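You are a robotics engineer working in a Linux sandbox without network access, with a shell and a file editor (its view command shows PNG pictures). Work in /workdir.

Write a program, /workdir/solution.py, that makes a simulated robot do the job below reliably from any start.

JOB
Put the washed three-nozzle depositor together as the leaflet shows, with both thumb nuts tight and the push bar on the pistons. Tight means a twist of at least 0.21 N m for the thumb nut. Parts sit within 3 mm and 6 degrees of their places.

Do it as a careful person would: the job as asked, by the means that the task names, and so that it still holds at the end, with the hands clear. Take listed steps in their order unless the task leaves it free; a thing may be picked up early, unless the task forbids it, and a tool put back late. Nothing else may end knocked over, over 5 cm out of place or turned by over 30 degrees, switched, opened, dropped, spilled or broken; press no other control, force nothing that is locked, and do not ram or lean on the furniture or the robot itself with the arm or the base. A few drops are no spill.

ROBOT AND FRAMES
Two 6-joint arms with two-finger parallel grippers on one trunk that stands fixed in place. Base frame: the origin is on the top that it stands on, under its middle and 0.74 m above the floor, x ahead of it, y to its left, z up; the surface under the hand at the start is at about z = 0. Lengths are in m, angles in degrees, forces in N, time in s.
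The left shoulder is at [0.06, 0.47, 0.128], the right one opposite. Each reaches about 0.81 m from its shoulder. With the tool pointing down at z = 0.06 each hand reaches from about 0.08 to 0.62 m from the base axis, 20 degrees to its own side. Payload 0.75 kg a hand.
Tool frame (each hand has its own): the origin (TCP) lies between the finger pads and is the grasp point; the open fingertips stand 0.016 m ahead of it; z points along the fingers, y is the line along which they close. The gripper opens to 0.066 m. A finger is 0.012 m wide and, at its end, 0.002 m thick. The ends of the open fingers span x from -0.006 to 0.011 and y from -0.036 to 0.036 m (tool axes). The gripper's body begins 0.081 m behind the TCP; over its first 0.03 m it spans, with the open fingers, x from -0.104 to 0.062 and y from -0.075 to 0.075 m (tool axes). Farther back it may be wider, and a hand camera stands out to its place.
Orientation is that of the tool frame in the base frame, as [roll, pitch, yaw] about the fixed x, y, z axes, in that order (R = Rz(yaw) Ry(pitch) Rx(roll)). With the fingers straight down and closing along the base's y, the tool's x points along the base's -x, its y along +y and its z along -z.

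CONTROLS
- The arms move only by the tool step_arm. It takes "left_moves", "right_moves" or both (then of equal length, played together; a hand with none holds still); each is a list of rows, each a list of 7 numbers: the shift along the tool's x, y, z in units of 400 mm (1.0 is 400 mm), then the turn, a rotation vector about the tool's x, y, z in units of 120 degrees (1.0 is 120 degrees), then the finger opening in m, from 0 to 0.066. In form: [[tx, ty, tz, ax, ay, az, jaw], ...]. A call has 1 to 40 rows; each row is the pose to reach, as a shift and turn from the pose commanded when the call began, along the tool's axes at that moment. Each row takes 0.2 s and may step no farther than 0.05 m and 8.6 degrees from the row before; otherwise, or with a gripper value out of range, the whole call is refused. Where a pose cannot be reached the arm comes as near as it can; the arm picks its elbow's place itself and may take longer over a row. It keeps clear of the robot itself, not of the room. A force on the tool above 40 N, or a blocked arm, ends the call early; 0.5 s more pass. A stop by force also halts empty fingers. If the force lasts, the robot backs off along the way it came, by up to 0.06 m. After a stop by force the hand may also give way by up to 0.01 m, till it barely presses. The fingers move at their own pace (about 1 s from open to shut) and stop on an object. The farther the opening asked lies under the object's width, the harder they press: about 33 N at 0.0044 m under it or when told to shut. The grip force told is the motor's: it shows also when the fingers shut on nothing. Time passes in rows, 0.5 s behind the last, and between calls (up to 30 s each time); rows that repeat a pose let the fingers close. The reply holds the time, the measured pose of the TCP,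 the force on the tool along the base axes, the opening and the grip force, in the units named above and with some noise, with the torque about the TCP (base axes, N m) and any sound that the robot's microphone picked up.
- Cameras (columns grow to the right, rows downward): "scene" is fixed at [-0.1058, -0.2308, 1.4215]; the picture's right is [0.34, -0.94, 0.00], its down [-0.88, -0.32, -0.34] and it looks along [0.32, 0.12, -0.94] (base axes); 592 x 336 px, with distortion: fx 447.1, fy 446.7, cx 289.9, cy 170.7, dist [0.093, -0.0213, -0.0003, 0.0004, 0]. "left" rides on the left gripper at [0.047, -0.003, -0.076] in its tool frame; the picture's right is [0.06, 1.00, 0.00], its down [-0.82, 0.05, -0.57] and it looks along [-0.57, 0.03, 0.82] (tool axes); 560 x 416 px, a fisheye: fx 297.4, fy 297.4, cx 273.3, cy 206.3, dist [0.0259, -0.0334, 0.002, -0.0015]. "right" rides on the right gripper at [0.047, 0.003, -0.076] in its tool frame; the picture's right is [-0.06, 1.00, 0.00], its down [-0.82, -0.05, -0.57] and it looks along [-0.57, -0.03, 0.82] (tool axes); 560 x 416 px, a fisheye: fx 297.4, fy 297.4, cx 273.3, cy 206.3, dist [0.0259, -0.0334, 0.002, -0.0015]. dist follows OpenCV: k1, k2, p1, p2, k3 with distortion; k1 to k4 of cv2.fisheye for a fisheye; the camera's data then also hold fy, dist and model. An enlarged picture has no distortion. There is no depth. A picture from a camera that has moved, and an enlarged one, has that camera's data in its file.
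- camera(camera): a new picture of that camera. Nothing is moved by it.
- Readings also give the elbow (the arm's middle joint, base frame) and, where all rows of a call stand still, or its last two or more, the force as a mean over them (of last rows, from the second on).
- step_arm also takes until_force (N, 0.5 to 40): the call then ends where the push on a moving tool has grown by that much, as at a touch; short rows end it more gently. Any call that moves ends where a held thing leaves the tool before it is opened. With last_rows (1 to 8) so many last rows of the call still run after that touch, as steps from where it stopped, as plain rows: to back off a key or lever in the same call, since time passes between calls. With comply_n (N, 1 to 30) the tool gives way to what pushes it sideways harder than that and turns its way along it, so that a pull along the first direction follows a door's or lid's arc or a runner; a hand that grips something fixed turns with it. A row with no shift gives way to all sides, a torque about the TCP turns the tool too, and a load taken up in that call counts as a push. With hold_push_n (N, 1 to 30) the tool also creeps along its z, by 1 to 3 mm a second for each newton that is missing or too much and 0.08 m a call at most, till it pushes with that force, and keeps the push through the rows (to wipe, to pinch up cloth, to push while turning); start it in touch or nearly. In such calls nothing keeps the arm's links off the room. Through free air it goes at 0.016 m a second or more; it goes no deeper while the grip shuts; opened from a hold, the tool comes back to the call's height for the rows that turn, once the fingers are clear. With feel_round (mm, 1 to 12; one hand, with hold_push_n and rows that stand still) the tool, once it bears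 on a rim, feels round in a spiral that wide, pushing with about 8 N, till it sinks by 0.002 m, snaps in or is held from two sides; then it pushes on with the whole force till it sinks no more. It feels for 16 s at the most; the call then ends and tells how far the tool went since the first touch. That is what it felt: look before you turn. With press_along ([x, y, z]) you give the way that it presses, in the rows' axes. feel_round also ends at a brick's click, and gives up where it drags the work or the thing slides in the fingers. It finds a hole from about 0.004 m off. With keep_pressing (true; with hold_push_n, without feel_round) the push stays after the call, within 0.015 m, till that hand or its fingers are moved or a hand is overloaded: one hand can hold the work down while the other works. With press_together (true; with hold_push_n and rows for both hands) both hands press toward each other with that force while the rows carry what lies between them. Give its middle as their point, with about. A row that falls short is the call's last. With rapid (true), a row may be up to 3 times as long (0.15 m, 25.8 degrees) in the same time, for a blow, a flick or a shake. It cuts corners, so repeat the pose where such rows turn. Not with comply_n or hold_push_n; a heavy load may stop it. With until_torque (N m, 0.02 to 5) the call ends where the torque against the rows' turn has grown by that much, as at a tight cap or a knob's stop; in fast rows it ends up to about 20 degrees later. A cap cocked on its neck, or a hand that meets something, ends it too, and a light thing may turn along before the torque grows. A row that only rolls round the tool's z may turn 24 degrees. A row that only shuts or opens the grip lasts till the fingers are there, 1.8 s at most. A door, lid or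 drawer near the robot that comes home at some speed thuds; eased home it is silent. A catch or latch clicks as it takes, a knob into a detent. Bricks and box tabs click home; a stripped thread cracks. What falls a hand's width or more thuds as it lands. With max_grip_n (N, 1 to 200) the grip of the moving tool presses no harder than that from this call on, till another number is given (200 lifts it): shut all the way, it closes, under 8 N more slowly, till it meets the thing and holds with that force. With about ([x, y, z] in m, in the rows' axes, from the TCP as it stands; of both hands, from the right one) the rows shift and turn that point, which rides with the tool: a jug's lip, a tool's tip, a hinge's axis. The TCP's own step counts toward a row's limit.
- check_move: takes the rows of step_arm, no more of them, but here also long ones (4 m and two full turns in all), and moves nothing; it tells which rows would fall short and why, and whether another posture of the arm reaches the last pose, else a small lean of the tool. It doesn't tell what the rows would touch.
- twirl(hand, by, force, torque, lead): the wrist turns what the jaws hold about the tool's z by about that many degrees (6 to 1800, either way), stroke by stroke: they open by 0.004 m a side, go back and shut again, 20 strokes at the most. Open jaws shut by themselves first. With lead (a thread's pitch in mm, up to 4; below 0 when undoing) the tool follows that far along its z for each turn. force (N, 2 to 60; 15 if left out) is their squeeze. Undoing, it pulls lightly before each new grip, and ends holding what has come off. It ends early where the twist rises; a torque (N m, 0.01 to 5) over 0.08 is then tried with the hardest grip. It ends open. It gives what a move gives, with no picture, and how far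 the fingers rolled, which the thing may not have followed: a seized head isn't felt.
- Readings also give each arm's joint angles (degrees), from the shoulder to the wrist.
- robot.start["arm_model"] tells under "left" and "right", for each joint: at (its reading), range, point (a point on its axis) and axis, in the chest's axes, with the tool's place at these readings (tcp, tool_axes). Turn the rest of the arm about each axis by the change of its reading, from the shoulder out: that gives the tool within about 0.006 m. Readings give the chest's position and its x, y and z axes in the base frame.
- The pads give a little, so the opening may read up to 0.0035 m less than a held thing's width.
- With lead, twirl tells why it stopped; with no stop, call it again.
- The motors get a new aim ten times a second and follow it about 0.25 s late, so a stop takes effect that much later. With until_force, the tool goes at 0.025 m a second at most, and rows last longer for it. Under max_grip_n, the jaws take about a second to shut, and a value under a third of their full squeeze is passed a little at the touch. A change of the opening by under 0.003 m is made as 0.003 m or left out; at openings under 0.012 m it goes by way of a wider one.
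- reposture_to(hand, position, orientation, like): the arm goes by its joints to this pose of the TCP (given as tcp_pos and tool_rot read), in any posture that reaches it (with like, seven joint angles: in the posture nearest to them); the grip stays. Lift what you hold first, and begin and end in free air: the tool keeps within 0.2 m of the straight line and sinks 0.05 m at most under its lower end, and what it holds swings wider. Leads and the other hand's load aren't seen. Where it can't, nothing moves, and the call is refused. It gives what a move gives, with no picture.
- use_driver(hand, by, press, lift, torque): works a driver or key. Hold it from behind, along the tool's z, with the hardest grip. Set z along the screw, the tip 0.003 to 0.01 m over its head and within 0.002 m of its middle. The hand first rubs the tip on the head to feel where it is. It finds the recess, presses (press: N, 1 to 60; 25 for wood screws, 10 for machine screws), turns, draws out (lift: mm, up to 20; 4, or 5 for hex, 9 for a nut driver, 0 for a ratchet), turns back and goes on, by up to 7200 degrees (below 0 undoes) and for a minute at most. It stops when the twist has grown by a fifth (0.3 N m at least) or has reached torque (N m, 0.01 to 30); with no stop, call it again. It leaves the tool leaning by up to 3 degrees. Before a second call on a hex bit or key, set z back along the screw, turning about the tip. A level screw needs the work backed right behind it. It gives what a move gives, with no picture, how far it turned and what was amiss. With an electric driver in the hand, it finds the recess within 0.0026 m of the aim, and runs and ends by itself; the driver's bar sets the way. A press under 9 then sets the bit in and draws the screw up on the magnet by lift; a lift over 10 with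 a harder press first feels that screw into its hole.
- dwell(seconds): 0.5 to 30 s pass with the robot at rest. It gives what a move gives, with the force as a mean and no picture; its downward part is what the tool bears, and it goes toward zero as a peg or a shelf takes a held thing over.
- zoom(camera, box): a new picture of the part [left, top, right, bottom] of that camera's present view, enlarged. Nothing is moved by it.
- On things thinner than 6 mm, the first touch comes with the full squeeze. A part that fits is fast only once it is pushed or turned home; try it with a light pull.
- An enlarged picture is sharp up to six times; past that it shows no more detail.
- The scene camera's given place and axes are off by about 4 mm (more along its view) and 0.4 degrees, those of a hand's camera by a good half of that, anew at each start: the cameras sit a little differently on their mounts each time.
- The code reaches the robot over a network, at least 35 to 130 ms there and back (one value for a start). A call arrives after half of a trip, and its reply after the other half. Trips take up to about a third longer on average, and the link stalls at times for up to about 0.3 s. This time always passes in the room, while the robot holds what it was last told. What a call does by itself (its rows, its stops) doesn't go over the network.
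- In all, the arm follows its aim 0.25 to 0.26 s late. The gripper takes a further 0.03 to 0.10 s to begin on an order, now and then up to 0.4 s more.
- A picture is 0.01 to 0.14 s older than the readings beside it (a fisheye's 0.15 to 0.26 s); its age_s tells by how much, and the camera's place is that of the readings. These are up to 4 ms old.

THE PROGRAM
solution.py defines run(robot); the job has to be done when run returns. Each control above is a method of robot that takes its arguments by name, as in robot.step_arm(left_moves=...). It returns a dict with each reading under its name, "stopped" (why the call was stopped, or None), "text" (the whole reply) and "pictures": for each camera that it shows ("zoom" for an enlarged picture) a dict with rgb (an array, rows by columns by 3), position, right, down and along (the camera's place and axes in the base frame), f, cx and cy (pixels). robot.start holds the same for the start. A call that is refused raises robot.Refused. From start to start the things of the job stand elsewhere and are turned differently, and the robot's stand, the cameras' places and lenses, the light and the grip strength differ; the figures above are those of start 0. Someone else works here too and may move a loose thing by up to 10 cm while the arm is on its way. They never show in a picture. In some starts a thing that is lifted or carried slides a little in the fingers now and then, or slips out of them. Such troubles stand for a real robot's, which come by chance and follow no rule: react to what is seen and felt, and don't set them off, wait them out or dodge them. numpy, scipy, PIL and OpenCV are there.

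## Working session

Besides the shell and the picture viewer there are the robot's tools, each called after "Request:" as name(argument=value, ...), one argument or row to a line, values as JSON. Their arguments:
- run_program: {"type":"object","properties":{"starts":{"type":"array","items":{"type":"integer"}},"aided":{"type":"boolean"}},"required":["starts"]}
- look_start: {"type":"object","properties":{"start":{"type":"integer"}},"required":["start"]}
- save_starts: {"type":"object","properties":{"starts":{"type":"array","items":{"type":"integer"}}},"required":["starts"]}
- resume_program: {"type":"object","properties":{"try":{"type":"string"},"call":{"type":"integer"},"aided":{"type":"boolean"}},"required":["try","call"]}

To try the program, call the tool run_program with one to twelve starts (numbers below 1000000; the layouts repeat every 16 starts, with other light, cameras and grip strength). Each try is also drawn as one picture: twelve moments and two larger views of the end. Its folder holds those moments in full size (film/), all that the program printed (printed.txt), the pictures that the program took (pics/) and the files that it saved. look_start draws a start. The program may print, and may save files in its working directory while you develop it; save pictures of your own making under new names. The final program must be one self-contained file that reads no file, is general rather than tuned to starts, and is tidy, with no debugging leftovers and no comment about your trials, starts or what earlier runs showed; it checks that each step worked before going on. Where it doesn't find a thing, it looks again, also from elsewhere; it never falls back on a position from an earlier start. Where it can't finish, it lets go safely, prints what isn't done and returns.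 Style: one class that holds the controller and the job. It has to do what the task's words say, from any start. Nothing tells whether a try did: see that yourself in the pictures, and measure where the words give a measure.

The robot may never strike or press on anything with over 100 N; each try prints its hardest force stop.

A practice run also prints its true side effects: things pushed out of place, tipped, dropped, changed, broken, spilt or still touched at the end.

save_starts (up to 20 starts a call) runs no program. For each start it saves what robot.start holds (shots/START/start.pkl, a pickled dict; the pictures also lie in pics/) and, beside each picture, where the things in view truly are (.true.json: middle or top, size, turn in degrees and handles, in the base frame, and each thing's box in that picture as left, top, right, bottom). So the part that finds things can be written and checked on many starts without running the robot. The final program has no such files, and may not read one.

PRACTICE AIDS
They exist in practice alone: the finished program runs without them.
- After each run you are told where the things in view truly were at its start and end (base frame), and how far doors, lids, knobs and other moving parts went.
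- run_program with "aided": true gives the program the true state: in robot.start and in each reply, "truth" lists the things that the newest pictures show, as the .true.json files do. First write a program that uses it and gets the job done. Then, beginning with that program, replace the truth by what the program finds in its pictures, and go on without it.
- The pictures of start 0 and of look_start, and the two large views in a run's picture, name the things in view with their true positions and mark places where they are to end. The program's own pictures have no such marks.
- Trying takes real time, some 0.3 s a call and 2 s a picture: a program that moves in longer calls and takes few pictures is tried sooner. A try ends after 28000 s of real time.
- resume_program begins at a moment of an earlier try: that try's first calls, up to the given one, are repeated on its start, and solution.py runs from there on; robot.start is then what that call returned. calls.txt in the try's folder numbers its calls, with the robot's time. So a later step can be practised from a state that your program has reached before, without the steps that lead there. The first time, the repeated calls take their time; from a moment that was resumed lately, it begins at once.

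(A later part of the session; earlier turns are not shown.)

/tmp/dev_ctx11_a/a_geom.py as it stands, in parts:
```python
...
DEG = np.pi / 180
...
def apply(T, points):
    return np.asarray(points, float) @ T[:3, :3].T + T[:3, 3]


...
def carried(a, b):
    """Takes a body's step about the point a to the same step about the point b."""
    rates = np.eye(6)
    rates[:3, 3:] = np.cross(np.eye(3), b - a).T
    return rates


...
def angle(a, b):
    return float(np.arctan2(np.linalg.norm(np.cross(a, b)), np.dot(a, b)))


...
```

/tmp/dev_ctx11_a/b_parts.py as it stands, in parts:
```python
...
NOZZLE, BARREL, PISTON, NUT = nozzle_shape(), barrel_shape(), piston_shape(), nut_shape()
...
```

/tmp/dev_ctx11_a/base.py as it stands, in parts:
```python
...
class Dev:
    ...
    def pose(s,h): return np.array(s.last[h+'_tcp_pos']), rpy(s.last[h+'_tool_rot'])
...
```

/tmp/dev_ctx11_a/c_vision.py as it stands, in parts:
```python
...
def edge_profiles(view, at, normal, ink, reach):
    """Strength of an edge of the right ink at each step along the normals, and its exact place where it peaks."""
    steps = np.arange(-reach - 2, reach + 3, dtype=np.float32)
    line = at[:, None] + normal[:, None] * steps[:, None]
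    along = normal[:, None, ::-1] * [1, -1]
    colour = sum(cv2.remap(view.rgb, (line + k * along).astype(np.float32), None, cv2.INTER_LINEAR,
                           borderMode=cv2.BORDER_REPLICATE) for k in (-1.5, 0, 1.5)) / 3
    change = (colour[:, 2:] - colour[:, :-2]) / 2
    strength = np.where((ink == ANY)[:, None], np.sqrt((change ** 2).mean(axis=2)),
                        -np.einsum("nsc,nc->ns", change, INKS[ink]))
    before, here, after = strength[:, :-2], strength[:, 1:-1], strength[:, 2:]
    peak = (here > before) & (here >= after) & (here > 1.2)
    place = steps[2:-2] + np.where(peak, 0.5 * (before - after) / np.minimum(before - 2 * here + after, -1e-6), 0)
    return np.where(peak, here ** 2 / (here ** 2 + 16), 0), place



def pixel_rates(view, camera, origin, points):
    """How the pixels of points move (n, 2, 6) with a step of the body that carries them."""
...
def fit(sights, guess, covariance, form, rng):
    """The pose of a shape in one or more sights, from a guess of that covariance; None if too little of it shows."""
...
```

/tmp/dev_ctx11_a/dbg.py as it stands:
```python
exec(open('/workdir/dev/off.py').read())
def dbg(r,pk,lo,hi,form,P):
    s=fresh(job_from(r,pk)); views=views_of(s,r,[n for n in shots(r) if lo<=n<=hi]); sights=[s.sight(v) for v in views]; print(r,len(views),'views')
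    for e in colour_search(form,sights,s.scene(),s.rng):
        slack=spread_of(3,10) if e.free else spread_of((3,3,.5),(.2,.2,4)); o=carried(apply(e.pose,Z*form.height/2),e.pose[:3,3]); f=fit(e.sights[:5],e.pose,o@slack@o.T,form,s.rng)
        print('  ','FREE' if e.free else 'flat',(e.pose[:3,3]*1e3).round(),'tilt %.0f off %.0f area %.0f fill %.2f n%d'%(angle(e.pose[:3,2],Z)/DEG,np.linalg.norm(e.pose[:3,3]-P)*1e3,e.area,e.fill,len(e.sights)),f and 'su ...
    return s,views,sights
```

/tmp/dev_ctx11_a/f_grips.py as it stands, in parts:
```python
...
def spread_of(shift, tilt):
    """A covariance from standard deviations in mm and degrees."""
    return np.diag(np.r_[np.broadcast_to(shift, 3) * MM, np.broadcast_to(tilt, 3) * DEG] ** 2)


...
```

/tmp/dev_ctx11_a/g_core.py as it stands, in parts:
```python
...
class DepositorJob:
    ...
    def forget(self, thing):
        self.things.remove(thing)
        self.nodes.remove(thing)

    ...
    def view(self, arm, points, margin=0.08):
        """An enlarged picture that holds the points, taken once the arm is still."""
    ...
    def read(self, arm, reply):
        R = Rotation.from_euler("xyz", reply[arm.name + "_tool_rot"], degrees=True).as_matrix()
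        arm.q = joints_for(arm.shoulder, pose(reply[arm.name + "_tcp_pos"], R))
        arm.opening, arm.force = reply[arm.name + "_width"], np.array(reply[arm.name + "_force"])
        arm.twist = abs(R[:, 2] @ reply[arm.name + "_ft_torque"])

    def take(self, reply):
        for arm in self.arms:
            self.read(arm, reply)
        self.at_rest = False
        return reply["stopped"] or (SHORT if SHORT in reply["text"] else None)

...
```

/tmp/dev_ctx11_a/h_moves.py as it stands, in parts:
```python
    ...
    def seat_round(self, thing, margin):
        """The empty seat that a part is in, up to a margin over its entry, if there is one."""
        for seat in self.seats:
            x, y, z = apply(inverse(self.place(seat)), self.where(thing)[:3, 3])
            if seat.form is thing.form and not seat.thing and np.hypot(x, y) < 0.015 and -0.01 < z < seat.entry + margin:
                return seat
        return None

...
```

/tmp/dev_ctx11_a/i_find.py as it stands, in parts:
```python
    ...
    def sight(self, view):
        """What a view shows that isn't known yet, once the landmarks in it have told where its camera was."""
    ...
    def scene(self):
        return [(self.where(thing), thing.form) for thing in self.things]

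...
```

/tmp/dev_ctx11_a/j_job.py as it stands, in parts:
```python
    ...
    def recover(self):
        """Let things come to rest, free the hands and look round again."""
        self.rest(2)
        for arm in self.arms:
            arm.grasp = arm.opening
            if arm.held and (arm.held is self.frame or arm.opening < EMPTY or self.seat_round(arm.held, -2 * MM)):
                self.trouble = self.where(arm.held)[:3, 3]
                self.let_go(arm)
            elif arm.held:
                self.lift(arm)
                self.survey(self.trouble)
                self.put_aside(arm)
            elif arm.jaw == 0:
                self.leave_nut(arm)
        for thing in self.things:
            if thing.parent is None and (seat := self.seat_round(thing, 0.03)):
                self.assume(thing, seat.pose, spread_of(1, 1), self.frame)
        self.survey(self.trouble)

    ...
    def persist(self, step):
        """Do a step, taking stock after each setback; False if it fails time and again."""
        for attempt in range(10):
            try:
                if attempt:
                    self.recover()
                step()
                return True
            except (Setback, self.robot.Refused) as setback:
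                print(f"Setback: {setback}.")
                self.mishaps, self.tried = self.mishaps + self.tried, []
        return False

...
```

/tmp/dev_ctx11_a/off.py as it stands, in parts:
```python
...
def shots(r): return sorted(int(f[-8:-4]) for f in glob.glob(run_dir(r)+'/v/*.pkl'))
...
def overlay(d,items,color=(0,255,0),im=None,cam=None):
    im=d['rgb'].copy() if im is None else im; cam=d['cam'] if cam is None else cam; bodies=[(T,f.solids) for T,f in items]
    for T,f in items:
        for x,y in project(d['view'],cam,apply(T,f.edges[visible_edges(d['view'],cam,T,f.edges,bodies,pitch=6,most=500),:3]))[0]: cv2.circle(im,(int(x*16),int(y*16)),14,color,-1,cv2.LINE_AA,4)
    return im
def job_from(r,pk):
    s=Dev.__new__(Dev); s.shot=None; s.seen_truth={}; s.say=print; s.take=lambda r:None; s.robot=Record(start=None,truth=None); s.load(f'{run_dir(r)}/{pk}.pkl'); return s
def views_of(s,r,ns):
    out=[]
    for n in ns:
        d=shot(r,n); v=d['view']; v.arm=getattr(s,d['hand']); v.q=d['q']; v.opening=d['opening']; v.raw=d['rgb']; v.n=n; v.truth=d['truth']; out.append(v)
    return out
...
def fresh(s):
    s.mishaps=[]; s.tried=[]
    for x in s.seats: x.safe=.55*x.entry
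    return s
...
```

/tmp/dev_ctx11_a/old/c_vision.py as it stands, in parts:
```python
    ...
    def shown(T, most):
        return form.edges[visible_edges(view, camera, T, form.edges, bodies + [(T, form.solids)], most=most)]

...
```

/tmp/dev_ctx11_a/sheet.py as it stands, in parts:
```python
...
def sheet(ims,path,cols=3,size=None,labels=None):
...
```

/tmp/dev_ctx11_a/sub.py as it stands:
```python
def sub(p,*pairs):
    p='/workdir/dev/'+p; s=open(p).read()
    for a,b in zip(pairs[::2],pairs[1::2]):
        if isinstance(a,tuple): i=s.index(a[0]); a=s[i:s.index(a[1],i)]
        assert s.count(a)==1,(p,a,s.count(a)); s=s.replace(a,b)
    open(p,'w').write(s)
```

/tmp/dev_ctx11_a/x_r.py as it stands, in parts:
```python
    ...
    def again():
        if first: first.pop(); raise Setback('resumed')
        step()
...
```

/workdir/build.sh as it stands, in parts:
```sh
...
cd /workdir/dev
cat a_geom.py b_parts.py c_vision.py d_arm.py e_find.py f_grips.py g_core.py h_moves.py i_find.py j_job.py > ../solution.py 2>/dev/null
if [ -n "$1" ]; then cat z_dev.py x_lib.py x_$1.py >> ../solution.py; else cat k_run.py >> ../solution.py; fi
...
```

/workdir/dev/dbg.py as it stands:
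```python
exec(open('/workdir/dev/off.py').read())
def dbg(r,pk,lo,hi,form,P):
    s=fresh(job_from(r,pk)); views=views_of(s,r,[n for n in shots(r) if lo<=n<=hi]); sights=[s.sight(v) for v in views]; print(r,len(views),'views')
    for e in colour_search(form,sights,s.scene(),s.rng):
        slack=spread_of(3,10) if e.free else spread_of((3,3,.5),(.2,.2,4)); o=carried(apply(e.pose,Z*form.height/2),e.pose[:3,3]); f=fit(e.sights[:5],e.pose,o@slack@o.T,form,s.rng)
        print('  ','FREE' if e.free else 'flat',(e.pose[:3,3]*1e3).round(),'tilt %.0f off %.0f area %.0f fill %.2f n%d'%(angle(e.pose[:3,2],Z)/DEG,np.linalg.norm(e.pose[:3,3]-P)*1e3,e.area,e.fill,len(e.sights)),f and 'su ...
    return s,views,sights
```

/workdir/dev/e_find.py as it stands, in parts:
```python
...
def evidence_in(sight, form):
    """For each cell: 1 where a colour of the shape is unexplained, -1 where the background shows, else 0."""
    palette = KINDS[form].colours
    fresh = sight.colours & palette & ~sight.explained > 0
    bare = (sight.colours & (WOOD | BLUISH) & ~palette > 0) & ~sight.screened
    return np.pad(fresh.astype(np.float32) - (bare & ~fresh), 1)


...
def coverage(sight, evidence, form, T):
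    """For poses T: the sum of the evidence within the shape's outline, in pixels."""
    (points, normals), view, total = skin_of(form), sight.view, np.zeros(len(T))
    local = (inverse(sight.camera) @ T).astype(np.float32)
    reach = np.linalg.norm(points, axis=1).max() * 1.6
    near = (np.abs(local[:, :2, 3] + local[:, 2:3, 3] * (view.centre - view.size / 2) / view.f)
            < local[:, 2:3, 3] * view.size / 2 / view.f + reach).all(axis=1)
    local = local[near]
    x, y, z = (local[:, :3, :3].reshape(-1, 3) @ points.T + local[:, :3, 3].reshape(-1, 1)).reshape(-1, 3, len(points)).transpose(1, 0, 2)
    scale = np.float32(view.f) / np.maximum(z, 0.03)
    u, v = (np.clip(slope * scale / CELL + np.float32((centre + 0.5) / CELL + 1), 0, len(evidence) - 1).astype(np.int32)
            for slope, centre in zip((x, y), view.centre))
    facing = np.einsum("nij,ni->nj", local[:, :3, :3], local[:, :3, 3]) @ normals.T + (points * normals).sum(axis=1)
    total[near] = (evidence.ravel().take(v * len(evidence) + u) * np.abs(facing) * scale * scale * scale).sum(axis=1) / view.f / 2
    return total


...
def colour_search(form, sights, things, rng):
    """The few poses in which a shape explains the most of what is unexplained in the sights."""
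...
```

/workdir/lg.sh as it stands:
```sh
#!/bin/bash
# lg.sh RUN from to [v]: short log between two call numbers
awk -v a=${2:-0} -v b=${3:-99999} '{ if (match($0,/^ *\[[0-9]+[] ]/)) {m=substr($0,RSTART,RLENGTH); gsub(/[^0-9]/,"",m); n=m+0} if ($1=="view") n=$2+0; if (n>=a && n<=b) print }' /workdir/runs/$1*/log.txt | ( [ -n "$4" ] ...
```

```bash
cd /workdir && grep -il "crack\|strip" runs/04*/log.txt runs/037*/log.txt; grep -h -o "sound[^|]*" runs/047*/log.txt | sort | uniq -c; cat dev/a_geom.py dev/b_parts.py; sed -n 1,95p dev/c_vision.py
```

```text
import collections
import functools
import itertools

import cv2
import numpy as np
from scipy.spatial import ConvexHull
from scipy.spatial.transform import Rotation

MM = 0.001
DEG = np.pi / 180
X, Y, Z = np.eye(3)


class Record:
    def __init__(self, **fields):
        self.__dict__.update(fields)


class Setback(Exception):
    """Something went otherwise than planned: the job has to take stock before it goes on."""


# ---------------------------------------------------------------- poses

def unit(v):
    v = np.asarray(v, float)
    return v / np.maximum(np.linalg.norm(v, axis=-1, keepdims=True), 1e-12)


def turn(vector):
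    return cv2.Rodrigues(np.asarray(vector, float))[0]


def turn_vector(R):
    return Rotation.from_matrix(R).as_rotvec()


def pose(p=(0, 0, 0), R=np.eye(3)):
    T = np.eye(4)
    T[:3, :3], T[:3, 3] = R, p
    return T


def inverse(T):
    return pose(-T[:3, :3].T @ T[:3, 3], T[:3, :3].T)


def apply(T, points):
    return np.asarray(points, float) @ T[:3, :3].T + T[:3, 3]


def shifted(T, offset):
    return pose(T[:3, 3] + offset, T[:3, :3])


def nudged(T, step):
    """T moved by step[:3] and turned about its own origin by step[3:], both in the outer axes."""
    return pose(T[:3, 3] + step[:3], turn(step[3:]) @ T[:3, :3])


def step_between(A, B):
    """The step with nudged(A, step) == B."""
    return np.r_[B[:3, 3] - A[:3, 3], turn_vector(B[:3, :3] @ A[:3, :3].T)]


def carried(a, b):
    """Takes a body's step about the point a to the same step about the point b."""
    rates = np.eye(6)
    rates[:3, 3:] = np.cross(np.eye(3), b - a).T
    return rates


def swing(a, b):
    """The shortest rotation that takes direction a to direction b."""
    axis = np.cross(a, b)
    if np.linalg.norm(axis) < 1e-9:
        axis = 1e-9 * unit(np.cross(a, X if abs(a[0]) < 0.9 else Y))
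    return turn(unit(axis) * np.arctan2(np.linalg.norm(axis), np.dot(a, b)))


def angle(a, b):
    return float(np.arctan2(np.linalg.norm(np.cross(a, b)), np.dot(a, b)))


def flat_pose(x, y, yaw, z=0.0):
    return pose((x, y, z), turn(Z * yaw))


def yaw_of(T):
    return float(np.arctan2(T[1, 0], T[0, 0]))


# ---------------------------------------------------------------- shapes (drawn in mm)
# A shape is a table of short edge pieces, for fitting to pictures, and a list of convex
# solids, for occlusion and clearance. A row of the table holds the piece's middle, its
# span, the normals of its two faces, the direction out of its ink, the ink, and whether
# it shows as an outline, as a crease or as both.

ANY, RED, BLUE, DARK, BAND = range(5)
OUTLINE, CREASE = 1, 2


def edge_rows(a, b, n1, n2, out, ink, shows, spacing=2.5):
    count = np.ceil(np.linalg.norm(b - a, axis=1) / spacing - 0.013).astype(int).clip(0)
    i = np.repeat(np.arange(len(a)), count)
    along = (np.arange(len(i)) - (np.cumsum(count) - count)[i] + 0.5) / count[i]
    return np.column_stack([(a[i] + (b - a)[i] * along[:, None]) * MM, (b - a)[i] / count[i, None] * MM,
                            n1[i], n2[i], unit(out[i]), np.full(len(i), ink), np.full(len(i), shows)])


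def rounded_rectangle(half_x, half_y, radius, centre=(0, 0)):
    a = np.concatenate([np.linspace(k, k + 1, 7) for k in range(4)]) * np.pi / 2
    normal = np.column_stack([np.cos(a), np.sin(a)])
    corner = np.repeat([[1, 1], [-1, 1], [-1, -1], [1, -1]], 7, axis=0) * [half_x - radius, half_y - radius]
    return corner + radius * normal + centre, normal


def circle(centre=(0, 0), hole=False, sides=48):
    """An outline of no size: the offsets of a profile round it are radii (negative ones for a hole)."""
    a = np.arange(sides) * 2 * np.pi / sides
    return np.tile(np.asarray(centre, float), (sides, 1)), np.column_stack([np.cos(a), np.sin(a)]) * (-1 if hole else 1)


def sweep(outline, profile, ink=ANY, creases=(), hidden=(), spacing=2.5):
    """Edges of a wall with the profile [(offset, z), ...], from the bottom up, drawn round an outline."""
    points, normal = outline
    profile = np.asarray(profile, float)
    rings = [np.column_stack([points + offset * normal, np.full(len(points), z)]) for offset, z in profile]
    slopes = np.vstack([[1, 0], unit(np.diff(profile, axis=0)), [-1, 0]])
    between = unit(normal + np.roll(normal, -1, axis=0))
    faces = [np.column_stack([dz * between, np.full(len(points), -dr)]) for dr, dz in slopes]
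    rows = []
    for k, ring in enumerate(rings):
        convex = slopes[k, 0] * slopes[k + 1, 1] - slopes[k, 1] * slopes[k + 1, 0] > 0
        piece = (ring, np.roll(ring, -1, axis=0), faces[k], faces[k + 1], faces[k] + faces[k + 1])
        if convex and k not in hidden:
            rows.append(edge_rows(*piece, ink, OUTLINE, spacing))
        if k in creases:
            rows.append(edge_rows(*piece, ANY, CREASE, spacing))
        if k and profile[k, 1] - profile[k - 1, 1] > 2 and np.cross(np.r_[ring[1, :2] - ring[0, :2], 0], faces[k][0])[2] < 0:
            before = np.roll(faces[k], 1, axis=0)
            rows.append(edge_rows(rings[k - 1], ring, before, faces[k], before + faces[k], ink, OUTLINE, spacing))
    return np.vstack(rows)


def painted(radius, z, out, ink, facing=None):
    """The border of a painted band on a cylinder (out: +1 or -1 along z), or of a disc facing up."""
    radial = np.column_stack([circle()[1], np.zeros(48)])
    ring = radial * radius + Z * z
    between = unit(radial + np.roll(radial, -1, axis=0))
    normal = between if facing is None else np.tile(facing, (48, 1))
    away = np.tile(Z * out, (48, 1)) if facing is None else between * out
    return edge_rows(ring, np.roll(ring, -1, axis=0), normal, normal, away, ink, CREASE)


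def polyhedron(corners, ink=ANY, shows=OUTLINE, spacing=2.5):
    corners = np.asarray(corners, float)
    hull = ConvexHull(corners)
    normals = hull.equations[:, :3]
    found = [(*np.delete(hull.simplices[i], k), i, j) for i in range(len(normals))
             for k, j in enumerate(hull.neighbors[i]) if i < j and normals[i] @ normals[j] < 0.9999]
    a, b, i, j = np.array(found).T
    return edge_rows(corners[a], corners[b], normals[i], normals[j], normals[i] + normals[j], ink, shows, spacing)


def solid(corners, holes=()):
    """A convex solid; holes are (x, y, radius) of bores along z."""
    corners = np.asarray(corners, float) * MM
    planes = np.unique(ConvexHull(corners).equations.round(7), axis=0)
    centre = (corners.min(axis=0) + corners.max(axis=0)) / 2
    return Record(planes=planes, corners=corners, holes=np.reshape(holes, (-1, 3)) * MM,
                  centre=centre, radius=np.linalg.norm(corners - centre, axis=1).max())


def box(xs, ys, zs):
    return list(itertools.product(xs, ys, zs))


def cone(r0, z0, r1, z1, centre=(0, 0), sides=16):
    ring = circle(sides=sides)[1]
    return np.vstack([np.column_stack([ring * r + centre, np.full(sides, z)]) for r, z in ((r0, z0), (r1, z1))])


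def slab(half_x, half_y, radius, z0, z1, centre=(0, 0)):
    points = rounded_rectangle(half_x, half_y, radius, centre)[0].reshape(4, 7, 2)[:, ::3].reshape(-1, 2)
    return [(x, y, z) for x, y in points for z in (z0, z1)]


def shape(name, edges, solids, round=False, rough=0.12):
    corners = np.vstack([part.corners for part in solids])
    return Record(name=name, edges=np.vstack(edges), solids=solids, round=round, rough=rough * MM, corners=corners, height=corners[:, 2].max())


def bevelled(z0, z1, bevel):
    return [(-bevel, z0), (0, z0 + bevel), (0, z1 - bevel), (-bevel, z1)]


def bore(radius, z0, z1, chamfer):
    return [(-radius - chamfer, z0), (-radius, z0 + chamfer), (-radius, z1 - chamfer), (-radius - chamfer, z1)]



# ---------------------------------------------------------------- the parts
# Each stands on its origin, with z up, as it does in the finished depositor.

SEATS = (-56.0, 0.0, 56.0)
STUDS = (-102.3, 102.3)
DECK, STUD_TOP, BOARD_TOP = 62.0, 171.0, 8.0


def frame_shape():
    holes = [(x, 0, 12.4) for x in SEATS]
    edges = [sweep(rounded_rectangle(116, 28.4, 3.6), bevelled(53, DECK, 0.6), creases=(2,))]
    edges += [sweep(circle((x, 0), True, 24), [(-13.3, 53), (-13.3, DECK)], creases=(1,)) for x in SEATS]
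    solids = [solid(slab(116, 28.4, 3.6, 53, DECK), holes)]
    for x in STUDS:
        leg = [(x + a, b * half, z) for a in (-5.9, 5.9) for b in (-1, 1) for half, z in ((50, 11), (26.5, 53))]
        edges += [sweep(rounded_rectangle(13.2, 70, 2, (x, 0)), bevelled(0, 11, 1), creases=(2,)), polyhedron(leg),
                  sweep(circle((x, 0)), [(4, DECK + 5), (4, STUD_TOP - 1.9), (3, STUD_TOP)], hidden=(0,))]
        solids += [solid(slab(13.2, 70, 2, 0, 11, (x, 0))), solid(leg), solid(cone(4, DECK, 4, STUD_TOP, (x, 0))),
                   solid(cone(7.5, DECK, 7.5, DECK + 5, (x, 0)))]
    return shape("frame", edges, solids)


def plate_shape():
    holes = [(x, 0, 16.2) for x in SEATS] + [(x, 0, 4.9) for x in STUDS]
    edges = [sweep(rounded_rectangle(116, 26, 7.7), bevelled(0, 8, 0.5), RED)]
    edges += [sweep(circle((x, 0), True, 24), bore(r, 0, 8, 1), RED, creases=(3,)) for x, _, r in holes]
    return shape("clamp plate", edges, [solid(slab(116, 26, 7.7, 0, 8), holes)])


def bar_shape():
    edges = [sweep(rounded_rectangle(82, 14, 10), bevelled(0, 14, 0.8), DARK)]
    edges += [sweep(circle((x, 0), True, 24), bore(4.6, 0, 14, 1.5), DARK, creases=(3,)) for x in SEATS]
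    return shape("push bar", edges, [solid(slab(82, 14, 10, 0, 14), [(x, 0, 4.6) for x in SEATS])])


def nozzle_shape():
    edges = [sweep(circle(), [(5.4, 0), (11.6, 30)], hidden=(1,)),
             sweep(circle(), [(15, 30), (15, 40), (13, 44)], creases=(2,)), painted(9, 44, 1, ANY, Z)]
    solids = [solid(cone(15, 30, 15, 40)), solid(cone(15, 40, 13, 44)), solid(cone(5.4, 0, 11.6, 30))]
    return shape("nozzle", edges, solids, round=True)


def barrel_shape():
    edges = [sweep(circle(), [(19.2, 0), (20, 0.8), (20, 79.2), (19.2, 80)]),
             painted(15.5, 0, 1, ANY, -Z), painted(15.5, 80, 1, ANY, Z)]
    for low, high in ((1.8, 6.8), (19.5, 20.5), (39.5, 40.5), (59.5, 60.5), (73.2, 78.2)):
        edges += [painted(20, low, -1, BAND), painted(20, high, 1, BAND)]
    return shape("barrel", edges, [solid(cone(20, 0, 20, 80), [(0, 0, 17)])], round=True)


def piston_shape():
    edges = [sweep(circle(), [(13, 0), (15, 2.5), (15, 15.2), (13.8, 16.2)]),
             painted(15, 8.3, -1, RED), painted(15, 9.9, 1, RED),
             sweep(circle(), [(4, 115), (4, 129.3), (1.5, 133)], hidden=(0,)),
             sweep(circle(), [(7, 16.2), (7, 115)], hidden=(0,))]
    edges[-1][:, 3:6] *= 0.5  # The rod mirrors the table, so its edges count for less.
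    solids = [solid(cone(15, 0, 15, 16)), solid(cone(7, 16, 7, 115)), solid(cone(4, 115, 3.5, 132))]
    return shape("piston", edges, solids, round=True)


def nut_shape():
    edges = [sweep(circle(), [(13.6, 4.7), (14.6, 5.7), (14.6, 16), (13.6, 17)], DARK, creases=(1, 2)),
             sweep(circle(), [(8, 0), (8, 5)], creases=(0,), hidden=(1,)), painted(4.2, 17, 1, DARK, Z), painted(4.2, 0, 1, ANY, -Z)]
    return shape("thumb nut", edges, [solid(cone(15, 5, 15, 17)), solid(cone(8, 0, 8, 5))], round=True, rough=0.45)


RACK = [(x, -12.0) for x in (-61.7, 0, 61.7)]


def left_drainer_shape():
    edges = [sweep(rounded_rectangle(100, 110, 12), bevelled(0, BOARD_TOP, 1), BLUE),
             sweep(rounded_rectangle(95, 21, 2, (0, -12)), bevelled(42, 48, 0.7))]
    solids = [solid(slab(100, 110, 12, 0, BOARD_TOP)), solid(slab(95, 21, 2, 42, 48, (0, -12)), [(x, y, 12.4) for x, y in RACK])]
    solids += [solid(box((x - 4, x + 4), (-33, 9), (BOARD_TOP, 42))) for x in (-91, 91)]
    solids += [solid(cone(3.5, BOARD_TOP, 3.5, 16, (x, -78))) for x in (-40, 40)]
    for x in (-67, 0, 67):
        edges.append(sweep(circle((x, 68), False, 24), [(14.5, BOARD_TOP), (14.5, 13), (12.5, 16)], hidden=(0,), creases=(2,)))
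        solids.append(solid(cone(14.5, BOARD_TOP, 14.5, 16, (x, 68))))
    return shape("barrel drainer", edges, solids)


def right_drainer_shape():
    edges = [sweep(rounded_rectangle(125, 110, 12), bevelled(0, BOARD_TOP, 1), BLUE)]
    solids = [solid(slab(125, 110, 12, 0, BOARD_TOP))]
    for x in (-70, 0, 70):
        edges.append(sweep(circle((x, 72), False, 24), [(19, BOARD_TOP), (19, 18)], hidden=(0,), creases=(1,)))
        solids.append(solid(cone(19, BOARD_TOP, 19, 18, (x, 72)), [(x, 72, 16)]))
    return shape("piston drainer", edges, solids)


def leaflet_shape():
    corners = [(x, y, z) for x in (-210, 210) for y, z in ((-93, 0), (59, 266), (61, 264), (-90, 0))]
    return shape("leaflet", [polyhedron(corners)], [solid(corners + box((-210, 210), (97,), (0,)))])


FRAME, PLATE, BAR = frame_shape(), plate_shape(), bar_shape()
NOZZLE, BARREL, PISTON, NUT = nozzle_shape(), barrel_shape(), piston_shape(), nut_shape()
LUMP = shape("lump", [NUT.edges], NUT.solids, round=True)  # Stands for a small part that may be taken any way round.
LEFT_DRAINER, RIGHT_DRAINER, LEAFLET = left_drainer_shape(), right_drainer_shape(), leaflet_shape()

# The robot's own mast, which leans back, its arms' bases, the room that it keeps round them, and the corners of the free table top.
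MAST = shape("mast", [np.zeros((0, 17))], [solid(cone(57, 0, 57, 70)), solid(box((-35, 35), (-35, 35), (0,)) + box((-330, 20), (-35, 35), (800,)))])
BASES = shape("bases", [np.zeros((0, 17))], [solid(cone(r, 0, r, z, (60, y))) for y in (-470, 470) for r, z in ((106, 22), (70, 160))])
KEEP_OUT = shape("keep-out", [np.zeros((0, 17))], [solid(np.add(box((-105, 105), (-50, 50), (-50, 90)) + box((-50, 50), (-105, 105), (-50, 90)),
                                                                (60, y, 0))) for y in (-470, 470)])
WORK_LOW, WORK_HIGH = np.array([-0.05, -0.55]), np.array([0.72, 0.63])

# The hand, in the tool's axes. A finger's y is counted from its gripping plane.
TIP, PAD_MIDDLE, WIDE_OPEN = 16.0, 3.4, 66.0
FINGER = [box((-1.3, 8.3), (0, 2.2), (TIP,)) + box((-19, 18), (5, 25), (-33,)),
          box((-19, 18), (5, 25), (-33,)) + box((-24, 29), (6, 26), (-46, -58)) + box((-20, 20), (8, 42), (-81,))]
FINGER_OUTLINE = [((8.55, 2.23, TIP), (16.33, 21.51, -25), (1, 1, 1)), ((8.1, 0, TIP), (-1.3, 0, TIP), (0, -1, 1)),
                  ((-1.3, 0, TIP), (-23.6, 6.24, -45), (-1, -1, 0))]


@functools.lru_cache(maxsize=64)
def hand_shape(opening):
    """What a hand's camera sees of its own hand at an opening in mm."""
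    edges, solids = [], [solid(box((-22, 22), (-75, 75), (-115, -71)))]
    for side in (-1, 1):
        solids += [solid((np.array(piece) + Y * opening / 2) * (1, side, 1)) for piece in FINGER]
        a, b, out = np.array(FINGER_OUTLINE).transpose(1, 0, 2)
        a, b = (a + 0.1 * (b - a) + Y * opening / 2) * (1, side, 1), (b - 0.1 * (b - a) + Y * opening / 2) * (1, side, 1)
        out = out * (1, side, 1)
        edges.append(edge_rows(a, b, out, -out, out, DARK, OUTLINE, 1.0))
    return shape("hand", edges, solids)


@functools.lru_cache(maxsize=64)
def hand_balls(opening):
    """Balls that fill the hand at an opening in mm: rows of x, y, z, radius and the gap that each should keep."""
    balls = [(x, y, -93, 14) for x in (-8, 8) for y in (-63, -42, -21, 0, 21, 42, 63)]
    balls += [(x, y, z, 22) for x, z in ((-45, -115), (-80, -117), (-104, -123)) for y in (-6, 6)]
    balls += [(44, 0, -92, 18)] + [(0, 0, z, 35) for z in (-140, -170, -200)]
    for side, depth in itertools.product((-1, 1), (1.1, 4, 8, 13, 20, 28, 38, 49, 62, 74, 88)):
        low_x, high_x, low_y, high_y = (np.interp(depth, (0, 49, 62, 74, 88), bound) for bound in (
            (-1.3, -19, -24, -24, -20), (8.3, 18, 29, 29, 20), (0, 5, 6, 6, 8), (2.2, 25, 26, 26, 34)))
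        radius = min((high_y - low_y) / 2, 6)
        balls += [(x, side * (opening / 2 + y), TIP - depth, radius)
                  for x in np.linspace(low_x + radius, high_x - radius, 3) for y in {low_y + radius, high_y - radius}]
    balls = np.unique(np.round(balls, 3), axis=0)
    return np.column_stack([balls, np.interp(TIP - balls[:, 2], (0, 30, 100, 200), (1.5, 2.5, 5, 12))]) * MM

# ---------------------------------------------------------------- pictures

INKS = np.array([[0, 0, 0], [0.7, -1.4, 0.7], [-0.6, 0, 0.6], [-1 / 3, -1 / 3, -1 / 3], [0.1, -1.1, 0.1]], np.float32)


def view_of(picture):
    """An enlarged (pinhole) picture, brought to a common brightness."""
    rgb = picture["rgb"].astype(np.float32)
    rgb *= 170 / np.clip(np.percentile(rgb[::4, ::4].mean(axis=2), 85), 90, 230)
    return Record(rgb=cv2.GaussianBlur(rgb, (0, 0), 0.8), f=picture["f"], fields={},
                  centre=np.array([picture["cx"], picture["cy"]]) - 0.5, size=np.array(rgb.shape[1::-1]))


def project(view, camera, points):
    local = (points - camera[:3, 3]) @ camera[:3, :3]
    return local[..., :2] / np.maximum(local[..., 2:], 1e-4) * view.f + view.centre, local[..., 2]


def rays(view, camera, pixels):
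    pixels = np.asarray(pixels, float)
    return unit(np.concatenate([(pixels - view.centre) / view.f, np.ones_like(pixels[..., :1])], -1)) @ camera[:3, :3].T


def blocked(eye, points, bodies):
    """Which points are hidden from the eye by the solids of these (pose, solids) pairs."""
    hidden = np.zeros(len(points), bool)
    for T, solids in bodies:
        start = (eye - T[:3, 3]) @ T[:3, :3]
        span = (points - eye) @ T[:3, :3]
        length = np.linalg.norm(span, axis=1)
        way = span / length[:, None]
        for part in solids:
            to_centre = part.centre - start
            near = np.flatnonzero(~hidden & (to_centre @ to_centre - (way @ to_centre).clip(0) ** 2 < part.radius ** 2))
            if not len(near):
                continue
            rate = way[near] @ part.planes[:, :3].T
            rate[np.abs(rate) < 1e-9] = 1e-9
            at = -(part.planes[:, :3] @ start + part.planes[:, 3] + 0.3 * MM) / rate
            enter = np.where(rate < 0, at, 0).max(axis=1)
            leave = np.minimum(np.where(rate > 0, at, 9).min(axis=1), length[near] - 2 * MM)
            hit = enter < leave
            for x, y, radius in part.holes:
                hit &= np.maximum(*(np.linalg.norm(start[:2] + way[near, :2] * t[:, None] - (x, y), axis=1)
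                                    for t in (enter, leave))) > radius + 0.3 * MM
            hidden[near[hit]] = True
    return hidden


def visible_edges(view, camera, T, edges, bodies, pitch=5.0, most=420):
    """The rows of an edge table that show in the view, thinned out, and a weight for each."""
    sight = unit((camera[:3, 3] - T[:3, 3]) @ T[:3, :3] - edges[:, :3])
    f1, f2 = (sight * edges[:, 6:9]).sum(axis=1), (sight * edges[:, 9:12]).sum(axis=1)
    shows = edges[:, 16].astype(int)
    index = np.flatnonzero((f1 * f2 < 0) & (shows & OUTLINE > 0) | (np.minimum(f1, f2) > 0.1) & (shows & CREASE > 0))
    points = apply(T, edges[index, :3])
    at, depth = project(view, camera, points)
    keep = (depth > 0.01) & (at > 3).all(axis=1) & (at < view.size - 4).all(axis=1)
    keep[keep] = ~blocked(camera[:3, 3], points[keep], bodies)
    index, at = index[keep], at[keep]
    length = np.linalg.norm(project(view, camera, apply(T, edges[index, :3] + edges[index, 3:6]))[0] - at, axis=1)
    share = np.minimum(length / max(pitch, length.sum() / most), 1)
    index = index[np.diff(np.floor(np.cumsum(share) + 0.5), prepend=0) > 0]
    return index


def edge_normals(view, camera, T, rows):
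    """Places, pixels and outward normals in the picture of edge rows."""
    points = apply(T, rows[:, :3])
    at = project(view, camera, points)[0]
    along = unit(project(view, camera, points + 0.01 * rows[:, 3:6] @ T[:3, :3].T)[0] - at)
    out = project(view, camera, points + 0.1 * MM * rows[:, 12:15] @ T[:3, :3].T)[0] - at
    normal = along[:, ::-1] * [1, -1]
    return points, at, normal * np.where((normal * out).sum(axis=1) < 0, -1, 1)[:, None]


def direction_fields(view, blur):
    """For the plain, red and blue inks, at half size: where edges run which way, as cosine and sine of twice the angle."""
    if 0 not in view.fields:
        gx, gy = (cv2.Sobel(view.rgb, cv2.CV_32F, *order, scale=1 / 8) for order in ((1, 0), (0, 1)))
        mean = np.full(3, 1 / 3, np.float32)
        products = [((gx * gx) @ mean, (gx * gy) @ mean, (gy * gy) @ mean)]
        products += [(x * x, x * y, y * y) for x, y in ((gx @ mix, gy @ mix) for mix in INKS[[RED, BLUE]])]
        view.fields[0] = [cv2.resize(np.dstack([xx - yy, 2 * xy]) / (xx + yy + 30)[..., None], None, fx=0.5, fy=0.5,
                                     interpolation=cv2.INTER_AREA) for xx, xy, yy in products]
    if blur not in view.fields:
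        padded = [cv2.copyMakeBorder(cv2.GaussianBlur(layer, (0, 0), blur / 2), 1, 1, 1, 1, cv2.BORDER_CONSTANT, value=0)
                  for layer in view.fields[0]]
        view.fields[blur] = np.stack(padded) * np.float32(np.hypot(1, blur / 2))
    return view.fields[blur]


def edge_agreement(view, pixels, normal, ink, blur):
    """How well edges of the picture lie at the pixels (..., n, 2) and across the normals."""
```

```bash
cd /workdir && W=200 ./lg.sh 047_start62 744 848 | grep "piston\|LEAD"; cat > /tmp/t.py <<'E'
exec(open('/workdir/dev/dbg.py').read())
r='047_start62'; P=np.array([350.4,-19,0])*1e-3
s=fresh(job_from(r,'sb723')); arm=s.right; s.forget(arm.held); arm.held=None
views=views_of(s,r,[n for n in shots(r) if 744<=n<=756]); sights=[s.sight(v) for v in views]
form=PISTON
for e in colour_search(form,sights,s.scene(),s.rng):
    slack=spread_of(3,10) if e.free else spread_of((3,3,.5),(.2,.2,4)); o=carried(apply(e.pose,Z*form.height/2),e.pose[:3,3]); f=fit(e.sights[:5],e.pose,o@slack@o.T,form,s.rng)
    print('  ','FREE' if e.free else 'flat',(e.pose[:3,3]*1e3).round(),'tilt %.0f off %.0f area %.0f fill %.2f n%d'%(angle(e.pose[:3,2],Z)/DEG,np.linalg.norm(e.pose[:3,3]-P)*1e3,e.area,e.fill,len(e.sights)),f and 'sup %.2f cnt %d off %.0f'%(f.support,f.count,np.linalg.norm(f.pose[:3,3]-P)*1e3))
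ims=[overlay(dict(rgb=v.raw,view=v,cam=g.camera),[(pose(P),PISTON)]) for v,g in zip(views,sights)]
ims+=[np.dstack([cv2.resize((evidence_in(g,form)[1:-1,1:-1]*100+100).astype(np.uint8),(560,560),interpolation=0)]*3) for g in sights]
sheet(ims,3,420)
E
python3 /tmp/t.py
```

```text
[756 t1000] LEAD [239.19 223.18 48.87]
 found piston [ 445 -212 73] tilt 0 sup 0.53 fill 0.44 | off 7 tilt 0
 found piston [ 445 -213 74] tilt 0 sup 0.52 fill 0.47 | off 7 tilt 0
 found piston [351 -19 66] tilt 0 sup 0.56 fill 0.02 | off 5 tilt 0
[847 t1159] PICK piston left tilt -15 z 104 cost 0.19 from [350.4 -18.91 -0.07] 0 to [270.25 43.15 76.16] 
   flat [351.  87.  76.] tilt 0 off 130 area 440 fill 0.06 n1 sup 0.34 cnt 22 off 127
   flat [518.  -1.  18.] tilt 96 off 170 area 778 fill 0.30 n3 sup 0.23 cnt 135 off 175
   FREE [516.  49.  19.] tilt 90 off 180 area 724 fill 0.25 n2 sup 0.26 cnt 96 off 190
   FREE [513. -22.  29.] tilt 101 off 166 area 753 fill 0.27 n3 sup 0.25 cnt 140 off 169
   FREE [515.  71.  18.] tilt 96 off 188 area 659 fill 0.22 n3 sup 0.26 cnt 140 off 194
   flat [ 535. -141.    0.] tilt 0 off 221 area 468 fill 0.20 n2 sup 0.27 cnt 59 off 219
   FREE [ 581. -142.  118.] tilt 154 off 287 area 621 fill 0.38 n3 sup 0.36 cnt 78 off 285
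   flat [519. -64.  18.] tilt 95 off 176 area 717 fill 0.24 n2 sup 0.31 cnt 97 off 179
   flat [518. -30.  18.] tilt 95 off 169 area 764 fill 0.31 n3 sup 0.24 cnt 140 off 174
   flat [529. -36.   0.] tilt 0 off 180 area 191 fill 0.11 n3 sup 0.22 cnt 121 off 180
   flat [352. -18.   0.] tilt 0 off 2 area 321 fill -0.07 n1 sup 0.42 cnt 57 off 3
   flat [514.  89.  18.] tilt 95 off 196 area 678 fill 0.24 n2 sup 0.24 cnt 96 off 204
```

View /workdir/pics/s.png

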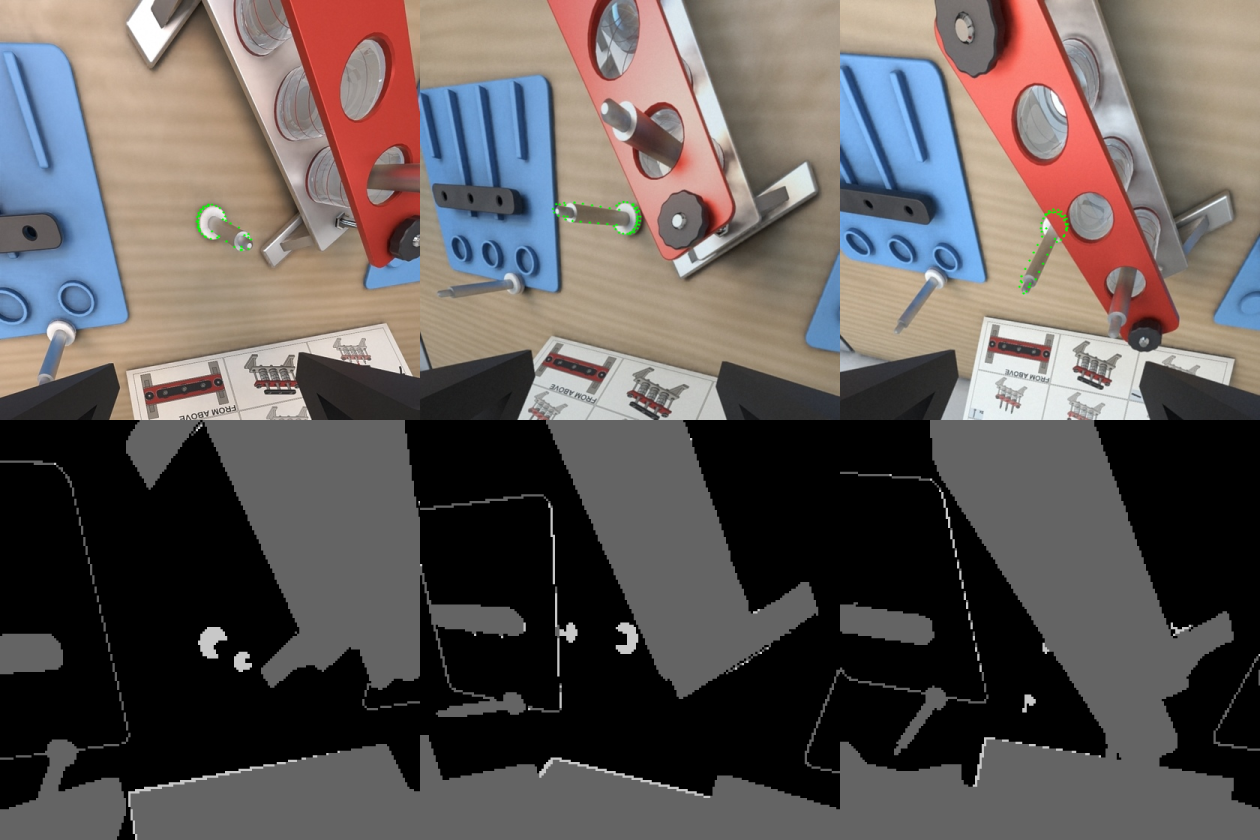

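```bash
cd /workdir && python3 - <<'E'
exec(open('dev/sub.py').read())
sub('e_find.py',"""    total[near] = (evidence.ravel().take(v * len(evidence) + u) * np.abs(facing) * scale * scale * scale).sum(axis=1) / view.f / 2
""","""    shown = evidence.ravel().take(v * len(evidence) + u)
    if form is PISTON:  # An upright rod mirrors what it stands on.
        shown[(shown < 0) & (T[near, 2:3, 2] > 0.999) & (np.abs(points[:, 2] - 0.065) < 0.047)] = 0
    total[near] = (shown * np.abs(facing) * scale * scale * scale).sum(axis=1) / view.f / 2
""")
sub('c_vision.py','that show in the view, thinned out, and a weight for each."""','that show in the view, thinned out."""',
"""    index = index[np.diff(np.floor(np.cumsum(share) + 0.5), prepend=0) > 0]
    return index
""","""    return index[np.diff(np.floor(np.cumsum(share) + 0.5), prepend=0) > 0]
""","""0), place



def pixel_rates""","""0), place


def pixel_rates""")
sub('j_job.py',"""        for thing in self.things:
            if thing.parent is None and (seat := self.seat_round(thing, 0.03)):""","""        for thing in self.things:
            if self.frame and thing.parent is None and (seat := self.seat_round(thing, 0.03)):""")
E
./build.sh r; python3 /tmp/t.py | head -20; cat det.sh; for i in 1 2; do SEED=$i ./det.sh 2>&1 | tail -20 | cut -c1-200; done
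```

```text
   flat [350.  85.  76.] tilt 0 off 129 area 827 fill 0.15 n1 sup 0.38 cnt 21 off 127
   flat [518.  -1.  18.] tilt 96 off 170 area 778 fill 0.30 n3 sup 0.26 cnt 134 off 177
   FREE [516.  49.  19.] tilt 90 off 180 area 724 fill 0.25 n2 sup 0.25 cnt 96 off 188
   FREE [513. -22.  29.] tilt 101 off 166 area 753 fill 0.27 n3 sup 0.29 cnt 140 off 169
   FREE [515.  71.  18.] tilt 96 off 188 area 659 fill 0.22 n3 sup 0.24 cnt 144 off 194
   flat [ 534. -143.    0.] tilt 0 off 222 area 655 fill 0.28 n3 sup 0.23 cnt 94 off 220
   FREE [ 581. -142.  118.] tilt 154 off 287 area 621 fill 0.38 n3 sup 0.36 cnt 78 off 285
   flat [519. -64.  18.] tilt 95 off 176 area 717 fill 0.24 n2 sup 0.29 cnt 97 off 179
   flat [518. -30.  18.] tilt 95 off 169 area 764 fill 0.31 n3 sup 0.24 cnt 140 off 174
   flat [529. -36.   0.] tilt 0 off 180 area 191 fill 0.11 n3 sup 0.19 cnt 116 off 181
   flat [352. -18.   0.] tilt 0 off 2 area 2119 fill 0.27 n2 sup 0.48 cnt 124 off 2
   flat [514.  89.  18.] tilt 95 off 196 area 678 fill 0.24 n2 sup 0.26 cnt 95 off 205
#!/bin/bash
cd /workdir; ./build.sh survey; (python3 dev/det.py $1 16 17 18 19 20 21 22 23 > /tmp/d1.txt &  python3 dev/det.py $1 24 25 26 27 28 29 30 31 > /tmp/d2.txt; wait); cat /tmp/d1.txt /tmp/d2.txt | grep -v time | head -${N:-45}; grep -h time /tmp/d1.txt | tr '\n' ' '
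27 barrel drainer BAD e[19 27 -6] tilt 7/0 flat sup 0.71 fill 0.89 area 328281 n1 merit 0.86 [357. 336.  18.]
27 nozzle BAD e[ 5 -2  0] tilt 9/0 free sup 0.50 fill 0.82 area 7782 n5 merit 0.63 [332. 242.  40.]
16 time 23 17 time 24 18 time 25 19 time 29 20 time 26 21 time 30 22 time 23 23 time 22 
27 barrel drainer BAD e[19 27 -6] tilt 7/0 flat sup 0.71 fill 0.89 area 328747 n1 merit 0.86 [357. 336.  18.]
29 piston BAD e[-4 -4  6] tilt 44/51 free sup 0.39 fill 0.62 area 3195 n2 merit 0.47 [ 499. -135.   58.]
16 time 19 17 time 24 18 time 26 19 time 30 20 time 23 21 time 21 22 time 22 23 time 25 
```

```bash
cd /workdir && python3 - <<'E'
exec(open('dev/sub.py').read())
sub('a_geom.py','''import collections
''','''"""Puts the three-nozzle depositor together, with two arms and their hand cameras.

The parts are found by fitting their shapes to pictures from several sides. The frame is slid within easy reach, and the parts
go on in the leaflet's order: nozzles, barrels, clamp plate, thumb nuts (run down, then tightened in turn), pistons, push bar.
Each part is looked at before it is taken, over its seat and once it sits. After any setback the job looks round again.
"""

import collections
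''','''class Record:
    def __init__''','''class Record:
    """Named fields; two records are equal only if they are the same one."""

    def __init__''')
sub('j_job.py',"""        for attempt in range(10):
            try:""","""        for attempt in range(12):
            try:""","""            except (Setback, self.robot.Refused) as setback:
""","""            except (Setback, self.robot.Refused, ValueError) as setback:  # A search without candidates raises the last.
""")
E
sed -i '$!N;/^\n$/{$!N;/^\n\n$/D};P;D' dev/b_parts.py; ./build.sh; python3 - <<'E'
import re
s=open('/workdir/solution.py').read()
print(len(s.split('\n')), max(map(len,s.split('\n'))), [s[:m.start()].count('\n') for m in re.finditer(r'\n\n\n\n',s)])
print(re.findall(r'open\(|pickle|truth|print\(.*',s))
names=set(re.findall(r'def (\w+)',s))|set(re.findall(r'\b[A-Z][A-Z_]{2,}\b',s))
print([n for n in names if len(re.findall(r'\b'+n+r'\b',s))<2])
E
python3 -m pyflakes solution.py 2>&1 | head; diff dev/b_parts.py /tmp/dev_ctx11_a/b_parts.py
```

```text
2197 166 [208]
['print(f"Setback: {setback}.")', 'print("Not done: " + ", ".join(name for name, _ in steps) + "." if steps else "The depositor is put together.")']
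['MORPH_CLOSE', 'INTER_AREA', 'BORDER_CONSTANT', 'INTER_LINEAR', 'BORDER_REPLICATE']
python3.13: No module named pyflakes
```

```bash
cd /workdir && python3 - <<'E'
p='dev/a_geom.py'; s=open(p).read().rstrip('\n')+'\n'; open(p,'w').write(s)
p='dev/c_vision.py'; s='\n\n'+open(p).read().lstrip('\n'); open(p,'w').write(s)
E
./build.sh; awk 'length>140{print FILENAME":"FNR": "length}' dev/[a-j]_*.py | tr '\n' ';'; grep -n -B3 '^# -----' solution.py | grep -v '^--' | awk -F'[-:]' '{printf "%s|", substr($0,length($1)+2,14)} NR%4==0{print ""}'
```

```text
dev/a_geom.py:201: 143;dev/b_parts.py:104: 148;dev/b_parts.py:106: 144;dev/e_find.py:211: 166;dev/e_find.py:240: 142;dev/g_core.py:14: 145;dev/g_core.py:41: 146;dev/g_core.py:336: 145;dev/h_moves.py:17: 150;dev/h_moves.py:207: 147;dev/i_find.py:56: 141;dev/i_find.py:130: 145;dev/j_job.py:96: 143;dev/j_job.py:251: 147;    """Somethi|||# ------------|
    return flo|||# ------------|
    return [(-|||# ------------|
    return np.|||# ------------|
    return [in|||# ------------|
    return [a |||# ------------|
    return sor|||# ------------|
    return pos|||# ------------|
```

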